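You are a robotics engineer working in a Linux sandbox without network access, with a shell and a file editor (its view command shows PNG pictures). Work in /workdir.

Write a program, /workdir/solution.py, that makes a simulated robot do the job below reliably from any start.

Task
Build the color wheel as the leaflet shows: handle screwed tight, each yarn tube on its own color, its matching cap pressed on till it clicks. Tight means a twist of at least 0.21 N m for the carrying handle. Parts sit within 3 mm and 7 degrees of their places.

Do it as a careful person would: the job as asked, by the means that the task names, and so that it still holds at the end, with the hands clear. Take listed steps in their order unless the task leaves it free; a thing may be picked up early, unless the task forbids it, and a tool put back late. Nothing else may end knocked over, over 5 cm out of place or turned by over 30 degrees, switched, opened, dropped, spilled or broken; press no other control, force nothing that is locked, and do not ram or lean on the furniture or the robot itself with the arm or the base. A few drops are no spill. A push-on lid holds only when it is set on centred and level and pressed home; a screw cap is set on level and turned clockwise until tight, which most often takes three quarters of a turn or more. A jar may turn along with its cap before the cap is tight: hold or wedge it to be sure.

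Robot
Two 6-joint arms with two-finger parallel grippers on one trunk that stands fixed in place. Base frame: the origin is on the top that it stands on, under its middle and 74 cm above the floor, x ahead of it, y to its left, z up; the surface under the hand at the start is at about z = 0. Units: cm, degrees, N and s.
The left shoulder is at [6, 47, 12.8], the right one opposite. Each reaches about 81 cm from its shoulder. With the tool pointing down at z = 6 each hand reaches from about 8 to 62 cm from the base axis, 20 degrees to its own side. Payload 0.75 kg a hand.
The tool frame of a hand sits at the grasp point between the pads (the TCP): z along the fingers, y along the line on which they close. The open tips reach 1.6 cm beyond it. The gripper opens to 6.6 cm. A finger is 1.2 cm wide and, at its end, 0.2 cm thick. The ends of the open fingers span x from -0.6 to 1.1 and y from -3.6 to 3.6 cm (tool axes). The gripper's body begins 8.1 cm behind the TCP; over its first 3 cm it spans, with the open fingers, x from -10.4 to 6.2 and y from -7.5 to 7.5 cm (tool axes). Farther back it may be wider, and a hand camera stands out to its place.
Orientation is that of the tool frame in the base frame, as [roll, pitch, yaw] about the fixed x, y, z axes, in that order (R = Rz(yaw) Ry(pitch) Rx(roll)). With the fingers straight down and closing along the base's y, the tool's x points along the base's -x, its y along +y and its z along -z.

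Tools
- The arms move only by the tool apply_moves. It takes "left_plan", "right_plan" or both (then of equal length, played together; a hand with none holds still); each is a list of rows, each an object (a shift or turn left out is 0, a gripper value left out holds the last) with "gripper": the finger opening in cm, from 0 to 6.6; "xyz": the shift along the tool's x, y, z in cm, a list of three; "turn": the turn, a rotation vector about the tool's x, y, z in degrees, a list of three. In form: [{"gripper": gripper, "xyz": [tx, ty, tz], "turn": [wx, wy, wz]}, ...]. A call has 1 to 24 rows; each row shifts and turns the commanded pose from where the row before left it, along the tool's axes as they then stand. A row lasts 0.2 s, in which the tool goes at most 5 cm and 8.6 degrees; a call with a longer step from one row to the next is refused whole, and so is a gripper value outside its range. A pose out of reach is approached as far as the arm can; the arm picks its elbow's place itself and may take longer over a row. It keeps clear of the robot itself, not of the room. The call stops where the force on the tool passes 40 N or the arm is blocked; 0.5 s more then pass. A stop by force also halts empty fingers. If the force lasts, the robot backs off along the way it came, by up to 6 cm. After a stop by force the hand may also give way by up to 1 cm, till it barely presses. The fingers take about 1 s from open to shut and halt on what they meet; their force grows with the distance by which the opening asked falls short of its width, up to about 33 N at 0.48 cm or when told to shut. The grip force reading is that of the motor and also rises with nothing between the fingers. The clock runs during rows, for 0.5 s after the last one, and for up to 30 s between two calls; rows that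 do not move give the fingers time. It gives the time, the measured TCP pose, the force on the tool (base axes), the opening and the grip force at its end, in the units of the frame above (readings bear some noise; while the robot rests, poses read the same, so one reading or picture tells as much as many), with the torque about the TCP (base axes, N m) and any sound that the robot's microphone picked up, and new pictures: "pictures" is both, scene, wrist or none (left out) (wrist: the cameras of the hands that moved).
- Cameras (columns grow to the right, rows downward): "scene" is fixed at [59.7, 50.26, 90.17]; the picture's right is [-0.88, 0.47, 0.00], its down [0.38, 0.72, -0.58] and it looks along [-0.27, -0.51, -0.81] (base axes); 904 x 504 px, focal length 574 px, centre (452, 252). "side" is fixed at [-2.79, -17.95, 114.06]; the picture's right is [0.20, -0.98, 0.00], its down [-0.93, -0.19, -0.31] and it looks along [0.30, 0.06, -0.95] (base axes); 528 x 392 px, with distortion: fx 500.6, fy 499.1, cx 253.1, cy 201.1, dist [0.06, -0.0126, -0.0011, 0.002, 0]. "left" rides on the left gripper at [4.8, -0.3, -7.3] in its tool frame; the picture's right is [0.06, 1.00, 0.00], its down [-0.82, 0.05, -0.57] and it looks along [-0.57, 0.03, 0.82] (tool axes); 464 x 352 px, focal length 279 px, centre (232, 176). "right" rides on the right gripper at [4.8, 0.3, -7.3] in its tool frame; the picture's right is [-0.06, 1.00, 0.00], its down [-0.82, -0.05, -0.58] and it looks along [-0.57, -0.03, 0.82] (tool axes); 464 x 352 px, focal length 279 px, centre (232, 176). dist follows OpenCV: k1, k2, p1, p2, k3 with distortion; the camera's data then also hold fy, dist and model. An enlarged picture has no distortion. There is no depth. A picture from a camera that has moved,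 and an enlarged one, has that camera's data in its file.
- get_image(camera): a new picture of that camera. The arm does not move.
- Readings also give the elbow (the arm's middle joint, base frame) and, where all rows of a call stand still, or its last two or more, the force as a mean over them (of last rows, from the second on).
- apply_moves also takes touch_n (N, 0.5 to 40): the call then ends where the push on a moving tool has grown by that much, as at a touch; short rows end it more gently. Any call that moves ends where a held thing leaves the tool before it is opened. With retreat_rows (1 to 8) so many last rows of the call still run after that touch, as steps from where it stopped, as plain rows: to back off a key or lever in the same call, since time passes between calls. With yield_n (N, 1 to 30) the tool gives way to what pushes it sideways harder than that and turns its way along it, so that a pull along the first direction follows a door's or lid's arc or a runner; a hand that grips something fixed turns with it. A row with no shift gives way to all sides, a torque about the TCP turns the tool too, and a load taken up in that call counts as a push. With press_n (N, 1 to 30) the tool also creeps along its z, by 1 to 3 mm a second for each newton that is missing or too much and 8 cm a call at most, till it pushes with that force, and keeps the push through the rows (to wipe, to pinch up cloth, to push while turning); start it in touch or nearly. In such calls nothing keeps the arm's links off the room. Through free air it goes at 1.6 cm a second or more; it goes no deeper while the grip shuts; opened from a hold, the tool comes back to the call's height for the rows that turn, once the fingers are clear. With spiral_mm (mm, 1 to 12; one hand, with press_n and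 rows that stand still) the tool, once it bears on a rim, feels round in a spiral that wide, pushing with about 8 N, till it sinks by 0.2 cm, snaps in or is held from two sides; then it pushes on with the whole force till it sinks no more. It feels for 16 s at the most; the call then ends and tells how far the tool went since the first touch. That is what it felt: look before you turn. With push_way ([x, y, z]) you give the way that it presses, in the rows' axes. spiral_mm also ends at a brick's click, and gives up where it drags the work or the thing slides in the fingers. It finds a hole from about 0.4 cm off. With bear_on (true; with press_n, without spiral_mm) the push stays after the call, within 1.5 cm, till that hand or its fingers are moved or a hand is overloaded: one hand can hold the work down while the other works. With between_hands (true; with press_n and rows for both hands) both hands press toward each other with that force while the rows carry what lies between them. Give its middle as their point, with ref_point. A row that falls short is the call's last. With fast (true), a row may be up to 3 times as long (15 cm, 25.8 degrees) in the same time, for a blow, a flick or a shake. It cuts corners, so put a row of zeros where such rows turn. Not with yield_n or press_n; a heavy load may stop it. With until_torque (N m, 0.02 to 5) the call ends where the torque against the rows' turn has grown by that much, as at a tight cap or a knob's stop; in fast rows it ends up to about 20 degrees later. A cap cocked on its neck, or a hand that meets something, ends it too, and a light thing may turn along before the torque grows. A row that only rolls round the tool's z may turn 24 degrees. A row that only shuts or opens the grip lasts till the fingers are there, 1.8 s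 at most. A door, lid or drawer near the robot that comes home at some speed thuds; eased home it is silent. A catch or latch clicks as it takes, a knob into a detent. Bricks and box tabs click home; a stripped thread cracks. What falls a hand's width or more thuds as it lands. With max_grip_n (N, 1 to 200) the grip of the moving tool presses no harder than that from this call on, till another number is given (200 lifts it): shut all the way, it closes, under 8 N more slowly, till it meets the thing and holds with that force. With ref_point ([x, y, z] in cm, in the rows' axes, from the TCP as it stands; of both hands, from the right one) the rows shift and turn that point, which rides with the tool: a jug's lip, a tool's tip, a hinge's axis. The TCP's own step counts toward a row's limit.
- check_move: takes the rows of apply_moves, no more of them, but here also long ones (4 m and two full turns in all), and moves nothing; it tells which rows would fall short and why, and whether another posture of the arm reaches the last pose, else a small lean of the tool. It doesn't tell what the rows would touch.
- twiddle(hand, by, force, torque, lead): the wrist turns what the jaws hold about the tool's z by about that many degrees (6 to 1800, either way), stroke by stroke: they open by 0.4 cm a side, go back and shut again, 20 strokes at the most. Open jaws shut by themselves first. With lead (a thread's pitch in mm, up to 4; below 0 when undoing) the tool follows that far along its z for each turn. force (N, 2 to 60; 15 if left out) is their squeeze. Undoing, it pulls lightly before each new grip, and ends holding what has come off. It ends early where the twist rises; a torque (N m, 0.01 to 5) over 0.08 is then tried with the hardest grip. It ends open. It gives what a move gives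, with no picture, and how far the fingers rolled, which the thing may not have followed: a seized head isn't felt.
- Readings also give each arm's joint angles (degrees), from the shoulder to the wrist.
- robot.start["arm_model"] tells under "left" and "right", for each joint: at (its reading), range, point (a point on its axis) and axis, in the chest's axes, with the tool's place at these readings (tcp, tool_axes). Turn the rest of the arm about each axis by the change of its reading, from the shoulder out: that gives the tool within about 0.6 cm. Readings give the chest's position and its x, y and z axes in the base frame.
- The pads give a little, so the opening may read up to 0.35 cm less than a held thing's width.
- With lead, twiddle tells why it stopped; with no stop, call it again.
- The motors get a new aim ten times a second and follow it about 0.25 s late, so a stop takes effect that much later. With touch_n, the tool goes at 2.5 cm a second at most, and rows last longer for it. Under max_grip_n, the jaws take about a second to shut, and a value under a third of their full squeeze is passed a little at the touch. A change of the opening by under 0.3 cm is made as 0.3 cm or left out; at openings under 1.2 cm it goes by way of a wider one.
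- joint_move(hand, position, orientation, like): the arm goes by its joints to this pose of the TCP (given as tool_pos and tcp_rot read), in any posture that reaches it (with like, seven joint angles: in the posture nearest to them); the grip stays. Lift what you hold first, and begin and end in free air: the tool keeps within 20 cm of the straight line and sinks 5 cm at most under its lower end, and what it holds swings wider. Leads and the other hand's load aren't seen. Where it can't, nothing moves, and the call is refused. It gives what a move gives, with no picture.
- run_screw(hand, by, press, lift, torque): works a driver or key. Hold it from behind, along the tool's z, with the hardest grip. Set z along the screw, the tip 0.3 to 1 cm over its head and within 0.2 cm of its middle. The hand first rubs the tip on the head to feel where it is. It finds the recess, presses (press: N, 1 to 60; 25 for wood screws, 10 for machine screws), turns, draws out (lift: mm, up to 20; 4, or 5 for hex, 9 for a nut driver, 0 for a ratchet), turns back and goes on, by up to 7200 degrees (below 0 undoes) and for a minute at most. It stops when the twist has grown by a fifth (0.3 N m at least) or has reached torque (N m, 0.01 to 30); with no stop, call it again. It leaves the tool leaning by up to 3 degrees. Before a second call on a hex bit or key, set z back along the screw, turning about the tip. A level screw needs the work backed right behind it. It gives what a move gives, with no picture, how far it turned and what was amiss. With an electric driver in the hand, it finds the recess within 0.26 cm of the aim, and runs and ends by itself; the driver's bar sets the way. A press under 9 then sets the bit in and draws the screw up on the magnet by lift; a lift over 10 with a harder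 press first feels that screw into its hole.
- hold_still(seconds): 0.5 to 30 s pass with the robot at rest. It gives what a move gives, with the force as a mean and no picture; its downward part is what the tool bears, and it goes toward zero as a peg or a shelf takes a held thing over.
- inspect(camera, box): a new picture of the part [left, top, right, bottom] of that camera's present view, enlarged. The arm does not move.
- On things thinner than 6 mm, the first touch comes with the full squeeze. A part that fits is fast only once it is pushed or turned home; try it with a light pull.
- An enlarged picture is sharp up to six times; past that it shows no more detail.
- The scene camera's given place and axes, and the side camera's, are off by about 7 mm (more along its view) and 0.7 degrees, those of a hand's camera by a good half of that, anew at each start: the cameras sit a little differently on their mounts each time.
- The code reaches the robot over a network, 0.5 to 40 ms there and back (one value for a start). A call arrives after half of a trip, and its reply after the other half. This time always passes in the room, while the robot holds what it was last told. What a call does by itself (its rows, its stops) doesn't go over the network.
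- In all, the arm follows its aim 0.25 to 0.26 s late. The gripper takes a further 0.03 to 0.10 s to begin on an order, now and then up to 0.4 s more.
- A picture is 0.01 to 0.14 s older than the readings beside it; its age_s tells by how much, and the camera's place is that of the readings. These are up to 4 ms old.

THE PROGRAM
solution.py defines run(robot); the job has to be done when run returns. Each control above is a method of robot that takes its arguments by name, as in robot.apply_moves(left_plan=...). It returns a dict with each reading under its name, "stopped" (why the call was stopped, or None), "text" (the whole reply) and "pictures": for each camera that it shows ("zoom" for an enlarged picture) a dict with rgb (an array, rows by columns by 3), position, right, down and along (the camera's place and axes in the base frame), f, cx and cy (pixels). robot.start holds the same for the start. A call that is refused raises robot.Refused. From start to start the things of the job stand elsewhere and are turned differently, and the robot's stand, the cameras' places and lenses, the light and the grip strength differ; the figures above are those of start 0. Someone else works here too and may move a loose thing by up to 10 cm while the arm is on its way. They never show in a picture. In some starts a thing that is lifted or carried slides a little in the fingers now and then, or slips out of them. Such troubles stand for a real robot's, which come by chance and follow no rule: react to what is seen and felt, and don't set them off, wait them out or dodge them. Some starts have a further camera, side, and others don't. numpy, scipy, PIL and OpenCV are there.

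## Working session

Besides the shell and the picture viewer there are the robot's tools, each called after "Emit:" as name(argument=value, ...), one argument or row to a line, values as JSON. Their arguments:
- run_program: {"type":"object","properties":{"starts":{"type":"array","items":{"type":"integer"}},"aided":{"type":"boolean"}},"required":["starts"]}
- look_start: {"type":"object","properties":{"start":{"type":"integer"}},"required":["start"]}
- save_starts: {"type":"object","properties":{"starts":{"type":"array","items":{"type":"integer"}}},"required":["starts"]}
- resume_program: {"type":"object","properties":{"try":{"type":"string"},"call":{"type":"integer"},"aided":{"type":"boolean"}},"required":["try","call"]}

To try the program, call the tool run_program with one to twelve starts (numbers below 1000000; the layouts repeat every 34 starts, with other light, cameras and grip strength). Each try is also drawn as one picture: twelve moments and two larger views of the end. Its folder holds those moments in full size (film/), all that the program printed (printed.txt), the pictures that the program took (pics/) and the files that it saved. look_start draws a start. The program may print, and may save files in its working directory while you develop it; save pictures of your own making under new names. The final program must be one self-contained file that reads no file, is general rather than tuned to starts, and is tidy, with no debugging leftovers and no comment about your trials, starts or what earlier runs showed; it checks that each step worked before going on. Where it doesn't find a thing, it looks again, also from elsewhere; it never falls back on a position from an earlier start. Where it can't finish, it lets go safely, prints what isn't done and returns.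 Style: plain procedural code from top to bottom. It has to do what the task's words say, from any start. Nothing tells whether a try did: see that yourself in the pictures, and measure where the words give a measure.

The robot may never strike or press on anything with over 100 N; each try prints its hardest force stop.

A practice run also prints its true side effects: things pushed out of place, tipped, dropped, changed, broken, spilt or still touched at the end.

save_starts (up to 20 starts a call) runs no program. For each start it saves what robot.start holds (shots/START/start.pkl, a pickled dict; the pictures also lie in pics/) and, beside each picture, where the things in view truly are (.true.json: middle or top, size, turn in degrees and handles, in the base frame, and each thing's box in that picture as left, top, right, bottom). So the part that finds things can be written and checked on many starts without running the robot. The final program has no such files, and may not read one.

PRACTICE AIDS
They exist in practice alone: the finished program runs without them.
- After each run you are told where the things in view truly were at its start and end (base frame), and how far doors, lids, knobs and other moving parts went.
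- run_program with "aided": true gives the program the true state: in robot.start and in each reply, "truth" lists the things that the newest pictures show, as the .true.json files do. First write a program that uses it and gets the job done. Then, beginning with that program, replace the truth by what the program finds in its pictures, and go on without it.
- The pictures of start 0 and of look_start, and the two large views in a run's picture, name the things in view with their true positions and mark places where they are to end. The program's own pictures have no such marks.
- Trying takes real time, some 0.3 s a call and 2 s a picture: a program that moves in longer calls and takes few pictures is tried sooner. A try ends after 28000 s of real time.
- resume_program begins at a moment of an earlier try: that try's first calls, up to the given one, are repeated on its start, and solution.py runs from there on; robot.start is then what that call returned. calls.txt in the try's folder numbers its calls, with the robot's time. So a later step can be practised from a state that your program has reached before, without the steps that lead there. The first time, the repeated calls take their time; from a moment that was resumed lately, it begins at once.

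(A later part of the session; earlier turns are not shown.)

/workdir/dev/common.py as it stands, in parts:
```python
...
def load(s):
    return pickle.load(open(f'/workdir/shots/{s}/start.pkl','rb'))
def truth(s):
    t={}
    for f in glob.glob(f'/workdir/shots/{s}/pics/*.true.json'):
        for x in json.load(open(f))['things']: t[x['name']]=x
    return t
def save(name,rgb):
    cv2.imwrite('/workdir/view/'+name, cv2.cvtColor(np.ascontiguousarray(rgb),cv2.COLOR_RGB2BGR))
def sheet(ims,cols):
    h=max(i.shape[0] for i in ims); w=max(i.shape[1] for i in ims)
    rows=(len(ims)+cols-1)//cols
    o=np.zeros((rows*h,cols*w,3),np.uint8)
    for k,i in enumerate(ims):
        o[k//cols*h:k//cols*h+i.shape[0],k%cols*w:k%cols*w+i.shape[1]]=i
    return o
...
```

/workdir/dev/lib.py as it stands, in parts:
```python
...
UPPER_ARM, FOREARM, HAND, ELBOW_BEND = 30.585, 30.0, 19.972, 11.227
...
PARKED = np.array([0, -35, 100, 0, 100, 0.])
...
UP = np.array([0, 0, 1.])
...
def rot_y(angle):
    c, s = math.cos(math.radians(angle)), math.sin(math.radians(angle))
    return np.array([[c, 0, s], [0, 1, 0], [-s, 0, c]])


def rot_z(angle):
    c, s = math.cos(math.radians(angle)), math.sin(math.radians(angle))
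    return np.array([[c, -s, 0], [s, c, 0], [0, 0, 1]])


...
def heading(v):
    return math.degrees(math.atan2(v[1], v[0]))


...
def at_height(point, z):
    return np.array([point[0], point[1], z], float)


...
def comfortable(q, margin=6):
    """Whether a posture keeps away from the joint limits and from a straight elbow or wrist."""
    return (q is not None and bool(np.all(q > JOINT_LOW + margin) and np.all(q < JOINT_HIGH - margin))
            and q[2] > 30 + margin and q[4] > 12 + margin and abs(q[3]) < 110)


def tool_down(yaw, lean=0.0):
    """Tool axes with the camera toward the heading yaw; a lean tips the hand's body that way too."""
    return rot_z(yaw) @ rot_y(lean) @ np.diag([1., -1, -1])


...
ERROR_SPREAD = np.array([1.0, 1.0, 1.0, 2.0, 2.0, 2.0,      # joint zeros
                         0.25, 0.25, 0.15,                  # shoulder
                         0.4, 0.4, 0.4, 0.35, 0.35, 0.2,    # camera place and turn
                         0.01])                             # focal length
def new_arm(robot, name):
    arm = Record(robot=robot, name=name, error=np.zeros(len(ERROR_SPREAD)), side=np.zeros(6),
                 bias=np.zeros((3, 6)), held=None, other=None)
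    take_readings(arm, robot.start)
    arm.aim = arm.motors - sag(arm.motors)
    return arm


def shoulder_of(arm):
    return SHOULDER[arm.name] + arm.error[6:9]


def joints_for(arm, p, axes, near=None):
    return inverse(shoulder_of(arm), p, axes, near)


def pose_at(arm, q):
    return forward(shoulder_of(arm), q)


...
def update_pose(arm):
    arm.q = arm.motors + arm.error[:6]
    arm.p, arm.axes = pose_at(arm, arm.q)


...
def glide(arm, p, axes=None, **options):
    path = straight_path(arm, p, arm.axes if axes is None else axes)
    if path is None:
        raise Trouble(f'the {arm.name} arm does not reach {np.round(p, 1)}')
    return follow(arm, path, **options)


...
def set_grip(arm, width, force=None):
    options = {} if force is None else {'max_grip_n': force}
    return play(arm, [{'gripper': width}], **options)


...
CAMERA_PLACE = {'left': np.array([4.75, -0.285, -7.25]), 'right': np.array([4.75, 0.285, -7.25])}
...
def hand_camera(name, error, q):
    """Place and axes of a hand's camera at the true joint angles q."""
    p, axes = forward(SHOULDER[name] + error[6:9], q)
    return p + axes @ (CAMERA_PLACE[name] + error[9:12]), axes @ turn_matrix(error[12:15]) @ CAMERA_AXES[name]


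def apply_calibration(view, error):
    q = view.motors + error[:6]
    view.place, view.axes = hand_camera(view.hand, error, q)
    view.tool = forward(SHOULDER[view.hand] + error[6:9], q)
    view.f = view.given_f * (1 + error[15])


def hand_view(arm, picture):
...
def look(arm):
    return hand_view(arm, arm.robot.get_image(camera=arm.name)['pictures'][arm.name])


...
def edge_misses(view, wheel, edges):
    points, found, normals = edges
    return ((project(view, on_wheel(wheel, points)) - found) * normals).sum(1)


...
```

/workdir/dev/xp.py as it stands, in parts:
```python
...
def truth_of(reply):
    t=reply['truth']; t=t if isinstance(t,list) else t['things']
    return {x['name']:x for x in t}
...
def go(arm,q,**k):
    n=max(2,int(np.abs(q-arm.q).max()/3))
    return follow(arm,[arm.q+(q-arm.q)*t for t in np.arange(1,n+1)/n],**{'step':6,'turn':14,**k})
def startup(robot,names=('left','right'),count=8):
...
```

View /workdir/view/f2.png

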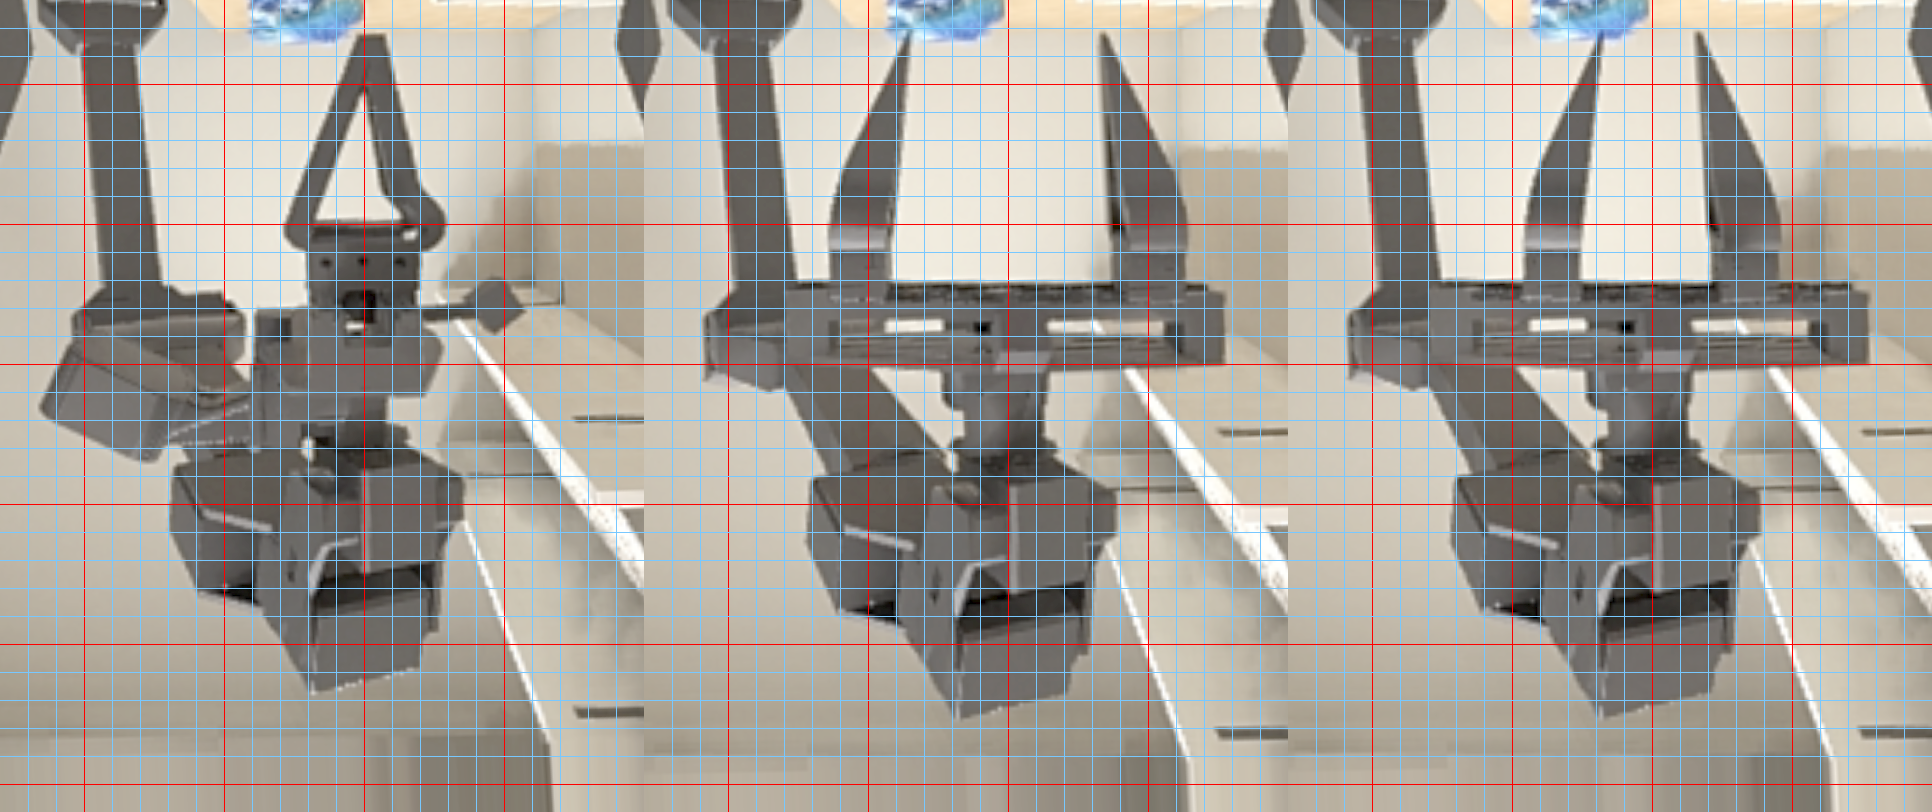

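```bash
cd /workdir/dev; cat > l1.py <<'EOF'
from lib import *; import common as cm
for s in range(34):
    T=cm.truth(s); w=T['color wheel base']['centre']
    d=[np.hypot(w[0]-6,w[1]-y) for y in (47,-47)]
    ly=[f"{n[0]}({t['centre'][0]:.0f},{t['centre'][1]:.0f},{t['tilt']:.0f})" for n,t in T.items() if 'yarn' in n and t['tilt']>5]
    sp=T.get('long spacer'); h=T.get('carrying handle'); p=T.get('tube guide plate')
    f=lambda t: f"({t['centre'][0]:.0f},{t['centre'][1]:.0f},{t['centre'][2]:.1f},{t['tilt']:.0f})" if t else None
    print(s,f'W({w[0]:.0f},{w[1]:.0f}) dL{d[0]:.0f} dR{d[1]:.0f} S{f(sp)} H{f(h)} P{f(p)}',' '.join(ly))
EOF
python l1.py
```

```text
0 W(26,-11) dL62 dR41 S(33,-29,2.9,0) H(45,-33,2.3,87) P(39,-49,2.3,5) r(44,1,90)
1 W(35,1) dL54 dR56 S(45,-29,2.9,0) H(40,-28,2.3,87) P(23,-28,2.1,5) o(50,21,50)
2 W(29,-10) dL62 dR44 S(23,-41,2.9,0) H(19,-34,1.8,94) P(39,-38,2.4,4) g(34,1,82) b(53,24,90)
3 W(20,-16) dL65 dR34 S(30,-30,1.5,90) H(44,-37,2.3,87) P(29,-50,2.5,5) o(53,25,90) y(52,10,90)
4 W(34,2) dL53 dR56 S(33,-22,2.9,0) H(44,-36,2.3,87) P(23,-36,2.1,5) 
5 W(32,10) dL46 dR62 S(22,-5,1.5,90) H(35,-13,2.3,87) P(24,-28,2.2,5) r(26,59,90) g(18,20,90) p(53,38,90)
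6 W(25,-6) dL56 dR45 S(22,-26,2.9,0) H(31,-26,2.3,87) P(27,-42,2.4,5) g(52,20,90)
7 W(27,-10) dL61 dR42 S(22,-35,2.9,0) H(20,-43,2.2,85) P(38,-39,2.6,5) o(52,18,90) g(14,25,90) b(53,33,90)
8 W(34,7) dL49 dR61 S(46,-12,2.9,0) H(45,-27,2.3,87) P(20,-23,1.8,0) 
9 W(25,-1) dL52 dR50 S(31,-15,1.5,90) H(23,-38,2.3,87) P(38,-40,2.6,5) 
10 W(23,-4) dL54 dR46 S(27,-45,2.9,0) H(37,-24,2.0,77) P(41,-42,2.3,5) g(50,19,42) b(53,37,90)
11 W(34,-11) dL64 dR46 S(27,-25,1.5,90) H(36,-31,2.3,87) P(35,-48,2.6,0) y(48,40,90) g(36,1,80)
12 W(22,-12) dL61 dR38 S(48,-25,1.5,90) H(41,-33,2.3,87) P(33,-48,2.6,0) y(47,40,90) b(28,40,90)
13 W(31,-8) dL60 dR46 S(39,-31,2.9,0) H(32,-28,2.3,87) P(37,-45,2.6,0) r(12,6,90) o(52,18,90) b(32,5,82)
14 W(21,9) dL41 dR58 S(22,-5,1.5,90) H(41,-21,2.3,87) P(24,-28,2.1,5) y(36,21,90) b(39,59,90)
15 W(27,-11) dL62 dR42 S(27,-52,2.9,0) H(40,-34,2.3,86) P(41,-51,2.4,5) o(43,0,90)
16 W(27,-10) dL61 dR42 S(30,-33,2.9,0) H(37,-30,2.3,87) P(35,-49,2.6,0) r(51,12,41)
17 W(31,-6) dL59 dR48 S(26,-24,2.9,0) H(27,-32,2.3,87) P(30,-45,2.6,0) r(31,44,90) o(47,5,90) g(45,46,90)
18 W(28,-12) dL63 dR42 S(42,-35,2.9,0) H(44,-42,2.3,87) P(27,-51,2.5,5) o(14,8,90)
19 W(34,-12) dL65 dR45 S(46,-33,2.9,0) H(36,-28,2.2,85) P(27,-48,2.4,5) r(49,1,90) b(35,0,81)
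20 W(28,-12) dL63 dR42 S(45,-39,2.9,0) H(20,-38,2.2,84) P(34,-44,2.6,0) y(24,40,90) g(52,18,90) b(12,10,90) p(45,1,90)
21 W(26,-9) dL60 dR43 S(26,-27,1.5,90) H(35,-30,2.2,85) P(36,-49,2.6,0) g(28,41,90) p(38,40,90)
22 W(28,-14) dL64 dR40 S(22,-30,2.9,0) H(31,-33,2.3,87) P(36,-49,2.6,0) r(21,0,90) y(49,40,90) g(52,34,90) b(33,-0,84)
23 W(29,-2) dL55 dR50 S(42,-25,2.9,0) H(42,-38,2.3,87) P(25,-39,2.1,5) y(54,43,90)
24 W(33,-8) dL61 dR47 S(16,-25,1.5,90) H(46,-24,2.2,85) P(40,-44,2.3,5) o(14,14,90) b(29,44,90)
25 W(24,6) dL44 dR56 S(22,-28,2.9,0) H(30,-20,2.3,87) P(33,-33,2.6,0) p(24,54,90)
26 W(36,-12) dL66 dR46 S(22,-45,2.9,0) H(32,-33,2.3,87) P(40,-49,2.4,5) o(36,0,82)
27 W(31,-7) dL59 dR47 S(19,-25,2.9,0) H(45,-26,2.2,85) P(33,-45,2.6,0) g(28,6,82) b(34,5,80)
28 W(31,-10) dL62 dR45 S(32,-24,1.5,90) H(22,-29,2.2,85) P(38,-47,2.6,0) r(50,8,43) p(53,20,90)
29 W(33,-11) dL64 dR45 S(32,-30,2.9,0) H(44,-29,2.2,87) P(31,-47,2.6,0) r(13,22,90) o(42,40,90)
30 W(32,-15) dL67 dR42 S(21,-33,2.9,0) H(49,-38,1.5,87) P(28,-48,2.4,5) o(52,19,90) y(24,-4,90) g(13,24,90)
31 W(20,-7) dL56 dR42 S(27,-39,2.9,0) H(45,-27,2.3,87) P(40,-45,2.5,5) r(31,44,90) g(32,6,90) b(15,30,90) p(54,37,90)
32 W(32,-5) dL58 dR49 S(21,-29,2.9,0) H(39,-25,2.2,85) P(29,-46,2.6,0) b(34,46,90)
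33 W(34,8) dL48 dR61 S(46,-21,2.9,0) H(46,-13,2.2,85) P(25,-29,2.2,5) 
```

```bash
cd /workdir; cat >> dev/xp.py <<'EOF'

def solve_fixed(arms,S,wheel):
    size=len(ERROR_SPREAD)
    def res(x):
        E={a.name:x[k*size:(k+1)*size]*ERROR_SPREAD for k,a in enumerate(arms)}
        for v,_ in S: apply_calibration(v,E[v.hand])
        return np.concatenate([edge_misses(v,wheel,e)/0.9 for v,e in S]+[x])
    x=least_squares(res,np.concatenate([a.error/ERROR_SPREAD for a in arms]),loss='soft_l1',max_nfev=12).x
    for k,a in enumerate(arms): a.error=x[k*size:(k+1)*size]*ERROR_SPREAD; update_pose(a)
def resume(robot,path):
    arms=[new_arm(robot,h) for h in ('left','right')]; arms[0].other,arms[1].other=arms[1],arms[0]
    D=pickle.load(open(path,'rb'))
    for a,e in zip(arms,D['err']): a.error=e; update_pose(a)
    return arms,D['wheel']
def TT(robot,cam='scene'):
    T=truth_of(robot.get_image(camera=cam))
    return T
def show(T,*names):
    for n in names:
        for k,t in T.items():
            if n in k: print('  ',k,t['centre'],'yaw',t['yaw'],'tilt',t['tilt'])
def zoom(arm,k=2,c=(232,176)):
    w,h=232/k,176/k
    return arm.robot.inspect(camera=arm.name,box=[c[0]-w,c[1]-h,c[0]+w,c[1]+h])
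def descend(arm,p,ax,hs=(3,1.5,0.6,0)):
    for h in hs:
        glide(arm,p+h*UP,ax,step=2,rest=1)
    return arm.p-p
def radial(arm,p): return heading(p-shoulder_of(arm))
EOF
cat > solution.py <<'EOF'
import sys; sys.path.insert(0,'/workdir/dev')
from xp import *
def run(robot):
    arms,wheel,S=startup(robot); L,R=arms
    T=TT(robot); w=T['color wheel base']
    wheel[:2]=w['centre'][:2]; solve_fixed(arms,S,wheel)
    pickle.dump(dict(err=[a.error for a in arms],wheel=wheel,T=T),open('cal.pkl','wb'))
    W=at_height(wheel,0)
    # spacer
    s=np.array(T['long spacer']['centre']); ax=tool_down(radial(R,s)+180+40)
    g=at_height(s,s[2]+2.1)
    go(R,joints_for(R,g+12*UP,ax),grip=4.4); look(R); zoom(R)
    print('pick',descend(R,g,ax,(4,0))); zoom(R,1.5)
    set_grip(R,0,20); print('w',R.width,R.p-g)
    glide(R,g+9*UP,ax,rest=1); zoom(R,1.5); show(TT(robot),'spacer'); print(R.p)
    ax=tool_down(radial(R,W)+180+40)
    glide(R,W+14*UP,ax,rest=1); zoom(R,1.5); show(TT(robot),'spacer','base'); print(R.p)
    for z in (13,12,11,9,7,5.6,5.2,4.8,4.4):
        r=glide(R,W+z*UP,ax,step=1.5,rest=2); print(z,R.p-W,R.force)
    show(TT(robot),'spacer','base')
    set_grip(R,4.2); glide(R,W+14*UP,ax); show(TT(robot),'spacer','base')
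    # plate
    t=T['tube guide plate']; s=np.array(t['centre']); ax=tool_down(radial(R,s)+180)
    g=at_height(s,s[2]+1+0.5)
    go(R,joints_for(R,g+12*UP,ax),grip=4.6); look(R); zoom(R,3)
    print('pick',descend(R,g,ax,(4,0))); zoom(R,1.5)
    set_grip(R,0,200); print('w',R.width,R.p-g)
    glide(R,g+9*UP,ax,rest=1); look(R); show(TT(robot),'plate'); print(R.p,R.force)
    glide(R,W+12*UP,ax,rest=1); look(R); T2=TT(robot); show(T2,'plate','base'); print(R.p)
EOF
```

```text
(no output)
```

Emit:
run_program(
  starts=[6],
  aided=true,
)

```text
start 6: the program ran to its end; ended at 84 s after 77 calls; force stops 0; side effects: wheel guide is still touched; picture: runs/007_start6/film.png
truly, at the start (base frame, cm): color wheel base middle [24.8, -6.1, 4.3], turned -6.0 degrees; long spacer middle [21.8, -25.6, 2.9], turned -21.0 degrees; tube guide plate middle [27.1, -42.5, 2.4], turned -66.0 degrees; red yarn tube middle [27.6, 35.8, 5.6], turned 62.0 degrees; orange yarn tube middle [27.0, 11.9, 5.6], turned -115.0 degrees; yellow yarn tube middle [46.3, 30.2, 5.6], turned 84.0 degrees; green yarn tube middle [51.9, 19.7, 1.2], turned -88.0 degrees; blue yarn tube middle [21.5, 14.4, 5.6], turned -60.0 degrees; purple yarn tube middle [44.6, 11.9, 5.6], turned 153.0 degrees; carrying handle middle [31.2, -25.5, 2.3], turned -128.0 degrees; red tube cap middle [36.4, 37.7, 1.6], turned -23.0 degrees; orange tube cap middle [32.2, 30.3, 1.6], turned 86.0 degrees; yellow tube cap middle [44.0, 38.2, 1.6], turned -88.0 degrees; green tube cap middle [20.3, 38.7, 1.3], turned -142.0 degrees; blue tube cap middle [37.0, 10.4, 1.3], turned -110.0 degrees; purple tube cap middle [23.6, 30.2, 1.6], turned -101.0 degrees
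truly, at the end (base frame, cm): color wheel base middle [24.8, -6.1, 4.3], turned -6.0 degrees; long spacer middle [24.8, -6.0, 3.1], turned -8.0 degrees; tube guide plate middle [25.2, -6.3, 10.3], turned -47.0 degrees; red yarn tube middle [27.6, 35.8, 5.6], turned 62.0 degrees; orange yarn tube middle [27.0, 11.9, 5.6], turned -115.0 degrees; yellow yarn tube middle [46.3, 30.2, 5.6], turned 84.0 degrees; green yarn tube middle [51.9, 19.7, 1.2], turned -88.0 degrees; blue yarn tube middle [21.5, 14.4, 5.6], turned -60.0 degrees; purple yarn tube middle [44.6, 11.9, 5.6], turned 153.0 degrees; carrying handle middle [31.0, -25.3, 2.3], turned 158.0 degrees; red tube cap middle [36.4, 37.7, 1.6], turned -23.0 degrees; orange tube cap middle [32.2, 30.3, 1.6], turned 86.0 degrees; yellow tube cap middle [44.0, 38.2, 1.6], turned -88.0 degrees; green tube cap middle [20.3, 38.7, 1.3], turned -142.0 degrees; blue tube cap middle [37.0, 10.4, 1.3], turned -110.0 degrees; purple tube cap middle [23.6, 30.2, 1.6], turned -101.0 degrees
calib 16 [24.62 -6.31 83.7 ] 0.25 41.5
pick [ 0.   -0.03  0.04]
w 2.9 [-0.03 -0.04 -0.02]
   long spacer [22.0, -25.5, 12.2] yaw -20.0 tilt 1
[ 21.86 -25.58  14.27]
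   long spacer [24.7, -6.4, 12.1] yaw -8.0 tilt 0
   color wheel base [24.8, -6.1, 4.3] yaw -6.0 tilt 0
[24.81 -6.48 14.16]
13 [-0.12 -0.01 12.77] [0.94 1.04 2.15]
12 [-0.14 -0.09 11.89] [0.7  0.57 2.16]
11 [ 0.01 -0.02 10.91] [1.23 1.03 2.73]
9 [ 0.1  -0.03  8.98] [-0.17  1.61  2.67]
7 [0.01 0.05 7.02] [1.16 1.   2.67]
5.6 [ 0.11 -0.09  5.6 ] [0.06 1.73 1.98]
5.2 [0.02 0.03 5.2 ] [ 0.29 -0.59  3.14]
4.8 [0.02 0.05 5.18] [0.83 0.19 9.9 ]
4.4 [-0.    0.09  5.1 ] [-0.98 -3.52 15.05]
   long spacer [24.8, -6.0, 3.1] yaw -8.0 tilt 0
   color wheel base [24.8, -6.1, 4.3] yaw -6.0 tilt 0
   long spacer [24.8, -6.0, 3.1] yaw -8.0 tilt 0
   color wheel base [24.8, -6.1, 4.3] yaw -6.0 tilt 0
pick [-0.17 -0.08 -0.18]
w 3.19 [-0.19 -0.03 -0.23]
   tube guide plate [28.1, -42.4, 11.9] yaw -47.0 tilt 5
[ 27.42 -42.56  13.19] [-0.2  1.1 -4.5]
   tube guide plate [25.2, -6.3, 10.3] yaw -47.0 tilt 5
   color wheel base [24.8, -6.1, 4.3] yaw -6.0 tilt 0
[24.89 -6.47 11.6 ]
```

```bash
cd /workdir/runs; cat 007_start6/printed.txt | head -50; ls 007_start6/pics | grep png | tail -20
```

```text
calib 16 [24.62 -6.31 83.7 ] 0.25 41.5
pick [ 0.   -0.03  0.04]
w 2.9 [-0.03 -0.04 -0.02]
   long spacer [22.0, -25.5, 12.2] yaw -20.0 tilt 1
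[ 21.86 -25.58  14.27]
   long spacer [24.7, -6.4, 12.1] yaw -8.0 tilt 0
   color wheel base [24.8, -6.1, 4.3] yaw -6.0 tilt 0
[24.81 -6.48 14.16]
13 [-0.12 -0.01 12.77] [0.94 1.04 2.15]
12 [-0.14 -0.09 11.89] [0.7  0.57 2.16]
11 [ 0.01 -0.02 10.91] [1.23 1.03 2.73]
9 [ 0.1  -0.03  8.98] [-0.17  1.61  2.67]
7 [0.01 0.05 7.02] [1.16 1.   2.67]
5.6 [ 0.11 -0.09  5.6 ] [0.06 1.73 1.98]
5.2 [0.02 0.03 5.2 ] [ 0.29 -0.59  3.14]
4.8 [0.02 0.05 5.18] [0.83 0.19 9.9 ]
4.4 [-0.    0.09  5.1 ] [-0.98 -3.52 15.05]
   long spacer [24.8, -6.0, 3.1] yaw -8.0 tilt 0
   color wheel base [24.8, -6.1, 4.3] yaw -6.0 tilt 0
   long spacer [24.8, -6.0, 3.1] yaw -8.0 tilt 0
   color wheel base [24.8, -6.1, 4.3] yaw -6.0 tilt 0
pick [-0.17 -0.08 -0.18]
w 3.19 [-0.19 -0.03 -0.23]
   tube guide plate [28.1, -42.4, 11.9] yaw -47.0 tilt 5
[ 27.42 -42.56  13.19] [-0.2  1.1 -4.5]
   tube guide plate [25.2, -6.3, 10.3] yaw -47.0 tilt 5
   color wheel base [24.8, -6.1, 4.3] yaw -6.0 tilt 0
[24.89 -6.47 11.6 ]
037_right.png
039_right.png
042_right.png
044_scene.png
046_right.png
047_zoom.png
051_zoom.png
054_zoom.png
055_scene.png
057_zoom.png
058_scene.png
070_scene.png
073_scene.png
075_right.png
076_zoom.png
080_zoom.png
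083_right.png
084_scene.png
086_right.png
087_scene.png
```

```bash
cd /workdir/dev; cat > sh.py <<'EOF'
import sys, common as cm, cv2, glob, numpy as np
run=sys.argv[1]; cols=int(sys.argv[2]); ims=[]
for n in sys.argv[3:]:
    f=glob.glob(f'/workdir/runs/{run}*/pics/{int(n):03d}_*.png')[0]
    im=cv2.imread(f)[:,:,::-1].copy()
    if im.shape[1]!=464: im=cv2.resize(im,(464,int(im.shape[0]*464/im.shape[1])),interpolation=cv2.INTER_AREA)
    cv2.putText(im,n,(3,16),0,0.6,(255,255,0),2); ims.append(im)
cm.save('sh.png',cm.sheet(ims,cols))
EOF
python sh.py 007 3 46 47 51 54 57 75 76 80 86
```

```text
(no output)
```

View /workdir/view/sh.png

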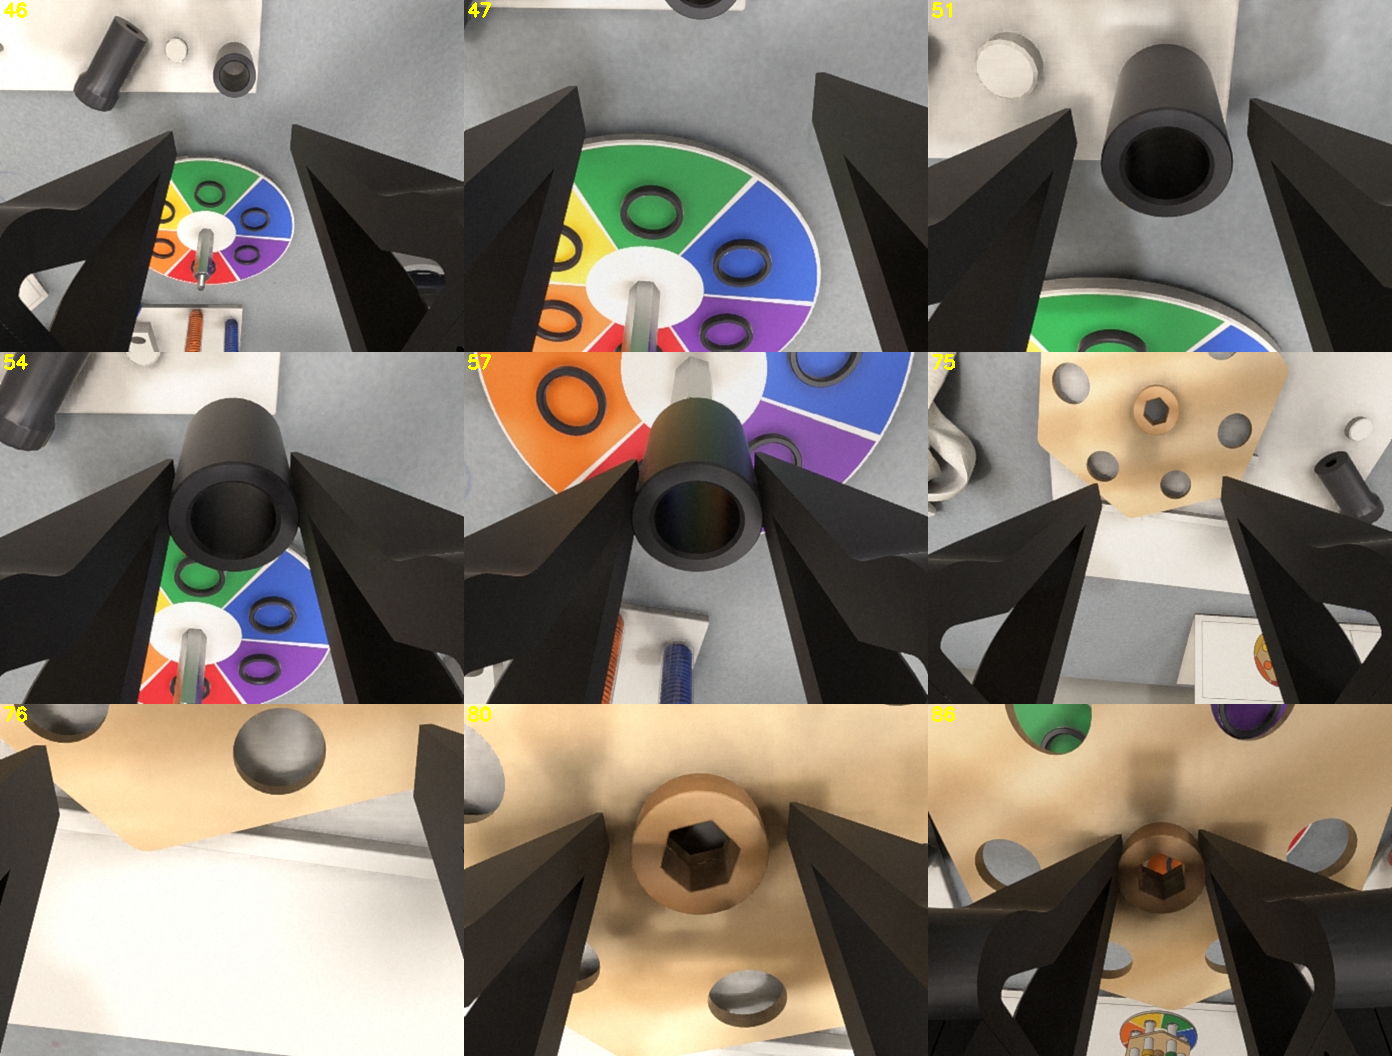

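```bash
cd /workdir; cat >> dev/xp.py <<'EOF'
def closeup(arm,point,half):
    p,R=hand_camera(arm.name,arm.error,arm.q)
    loc=(point-p)@R; c=np.array([232,176])+279*loc[:2]/loc[2]
    k=float(np.clip(176/(279*half/loc[2]),1,6)); w=np.array([232,176])/k
    c=np.clip(c,w,np.array([464,352])-w)
    r=arm.robot.inspect(camera=arm.name,box=[float(x) for x in (*(c-w),*(c+w))])
    return hand_view(arm,r['pictures']['zoom'])
def viewpose(arm,point,az,tilt,dist,off=12):
    # camera at dist from point, in direction az/tilt
    best=None
    for roll in range(0,360,20):
        gaze=rot_z(az)@rot_y(180+tilt)@rot_z(roll)
        axes=gaze@rot_y(35-off); place=point-dist*gaze[:,2]
        q=joints_for(arm,place-axes@CAMERA_PLACE[arm.name],axes)
        if comfortable(q):
            p,R=pose_at(arm,q); pts=[p,p-HAND*R[:,2],p+R@[-11,0,-9],p+R@[6.2,0,-9],p+R@[0,7.5,-8],p+R@[0,-7.5,-8]]
            if min(x[2] for x in pts)<12.5 or max(x[0]-0.3*x[2] for x in pts)>47: continue
            c=np.abs(q-arm.q).max()
            if best is None or c<best[0]: best=(c,q)
    return None if best is None else best[1]
EOF
cat > solution.py <<'EOF'
import sys; sys.path.insert(0,'/workdir/dev')
from xp import *
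def run(robot):
    arms,wheel,S=startup(robot); L,R=arms
    T=TT(robot); w=T['color wheel base']
    wheel[:2]=w['centre'][:2]; solve_fixed(arms,S,wheel)
    pickle.dump(dict(err=[a.error for a in arms],wheel=wheel,T=T),open('cal.pkl','wb'))
    V={}
    for arm,names in ((R,['carrying handle','long spacer','tube guide plate']),(L,['green yarn tube','red yarn tube','red tube cap','green tube cap'])):
        for n in names:
            c=np.array(T[n]['centre']); V[n]=[]
            for az,tilt in ((180,5),(180,35),(90,30),(-90,30),(0,20)):
                q=viewpose(arm,c,az,tilt,25)
                if q is None: continue
                go(arm,q,rest=1); V[n].append(closeup(arm,c,{'plate':11,'tube':5.5,'cap':2.6}.get(n.split()[-1],4.2)))
        go(arm,PARKED)
    c=np.array(T['color wheel base']['centre']); V['post']=[]
    for az,tilt in ((180,25),(-90,50),(-130,60)):
        q=viewpose(R,c,az,tilt,28)
        if q is not None: go(R,q,rest=1); V['post'].append(closeup(R,c,6))
    go(R,PARKED)
    for n,dz in (('red yarn tube',4.75),('orange tube cap',1.15)):
        s=np.array(T[n]['centre']); ax=tool_down(0 if 'cap' in n else 180); g=s+dz*UP
        go(L,joints_for(L,at_height(g,20),ax),grip=4.0)
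        print(n,descend(L,g,ax,(4,0))); V[n+' pre']=[closeup(L,s,5.5 if 'yarn' in n else 3)]
        set_grip(L,0,15); print('w',L.width,L.p-g)
        glide(L,at_height(g,22),ax,rest=1); V[n+' held']=[closeup(L,L.p-dz*UP,4 if 'yarn' in n else 2.6),look(L)]
        show(TT(robot),n); print(L.p)
        if 'cap' in n:
            q0=L.q.copy()
            go(L,joints_for(L,np.array([28,8,25.]),tool_down(120,75)),rest=1)
            go(R,joints_for(R,np.array([36,-12,27.]),tool_down(-65,70)@rot_z(180)),rest=1)
            V['cap under']=[closeup(R,L.p+dz*L.axes[:,2],2.5),look(R)]
            go(R,PARKED); go(L,q0)
        descend(L,g,ax,(4,0)); set_grip(L,4); glide(L,at_height(g,20),ax)
    pickle.dump(V,open('views.pkl','wb'))
EOF
```

```text
(no output)
```

Emit:
run_program(
  starts=[6],
  aided=true,
)

```text
start 6: the program ran to its end; ended at 175 s after 145 calls; force stops 0; side effects: none; picture: runs/008_start6/film.png
truly, at the start (base frame, cm): color wheel base middle [24.8, -6.1, 4.3], turned -6.0 degrees; long spacer middle [21.8, -25.6, 2.9], turned -21.0 degrees; tube guide plate middle [27.1, -42.5, 2.4], turned -66.0 degrees; red yarn tube middle [27.6, 35.8, 5.6], turned 62.0 degrees; orange yarn tube middle [27.0, 11.9, 5.6], turned -115.0 degrees; yellow yarn tube middle [46.3, 30.2, 5.6], turned 84.0 degrees; green yarn tube middle [51.9, 19.7, 1.2], turned -88.0 degrees; blue yarn tube middle [21.5, 14.4, 5.6], turned -60.0 degrees; purple yarn tube middle [44.6, 11.9, 5.6], turned 153.0 degrees; carrying handle middle [31.2, -25.5, 2.3], turned -128.0 degrees; red tube cap middle [36.4, 37.7, 1.6], turned -23.0 degrees; orange tube cap middle [32.2, 30.3, 1.6], turned 86.0 degrees; yellow tube cap middle [44.0, 38.2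, 1.6], turned -88.0 degrees; green tube cap middle [20.3, 38.7, 1.3], turned -142.0 degrees; blue tube cap middle [37.0, 10.4, 1.3], turned -110.0 degrees; purple tube cap middle [23.6, 30.2, 1.6], turned -101.0 degrees
truly, at the end (base frame, cm): color wheel base middle [24.8, -6.1, 4.3], turned -6.0 degrees; long spacer middle [21.8, -25.6, 2.9], turned -21.0 degrees; tube guide plate middle [27.1, -42.5, 2.4], turned -66.0 degrees; red yarn tube middle [27.7, 35.7, 5.6], turned 63.0 degrees; orange yarn tube middle [27.0, 11.9, 5.6], turned -115.0 degrees; yellow yarn tube middle [46.3, 30.2, 5.6], turned 84.0 degrees; green yarn tube middle [51.9, 19.7, 1.2], turned -88.0 degrees; blue yarn tube middle [21.5, 14.4, 5.6], turned -60.0 degrees; purple yarn tube middle [44.6, 11.9, 5.6], turned 153.0 degrees; carrying handle middle [31.2, -25.5, 2.3], turned -128.0 degrees; red tube cap middle [36.4, 37.7, 1.6], turned -23.0 degrees; orange tube cap middle [32.1, 30.4, 1.6], turned 86.0 degrees; yellow tube cap middle [44.0, 38.2, 1.6], turned -88.0 degrees; green tube cap middle [20.3, 38.7, 1.3], turned -142.0 degrees; blue tube cap middle [37.0, 10.4, 1.3], turned -110.0 degrees; purple tube cap middle [23.6, 30.2, 1.6], turned -101.0 degrees
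calib 16 [24.71 -6.28 83.71] 0.23 41.9
red yarn tube [-0.03  0.01 -0.05]
w 2.35 [-0.03  0.03 -0.17]
   red yarn tube [27.7, 35.9, 17.4] yaw 62.0 tilt 1
[27.61 35.87 22.06]
orange tube cap [ 0.01 -0.    0.11]
w 3.02 [-0.04  0.02  0.02]
   orange tube cap [32.2, 30.5, 20.8] yaw 85.0 tilt 0
[32.13 30.32 22.01]
```

```bash
cd /workdir/dev; cat > v1.py <<'EOF'
from lib import *; import common as cm, pickle
V=pickle.load(open('../runs/008_start6/views.pkl','rb'))
print({k:len(v) for k,v in V.items()})
cm.save('a.png',cm.sheet([v.rgb for k in ('carrying handle','long spacer','tube guide plate','post') for v in V[k][:4]],4))
cm.save('b.png',cm.sheet([v.rgb for k in ('green yarn tube','red yarn tube','red tube cap','green tube cap') for v in V[k][:4]],4))
cm.save('c.png',cm.sheet([v.rgb for k in V if 'pre' in k or 'held' in k or 'under' in k for v in V[k]],4))
EOF
python v1.py
```

```text
{'carrying handle': 5, 'long spacer': 5, 'tube guide plate': 5, 'green yarn tube': 3, 'red yarn tube': 5, 'red tube cap': 5, 'green tube cap': 5, 'post': 3, 'red yarn tube pre': 1, 'red yarn tube held': 2, 'orange tube cap pre': 1, 'orange tube cap held': 2, 'cap under': 2}
```

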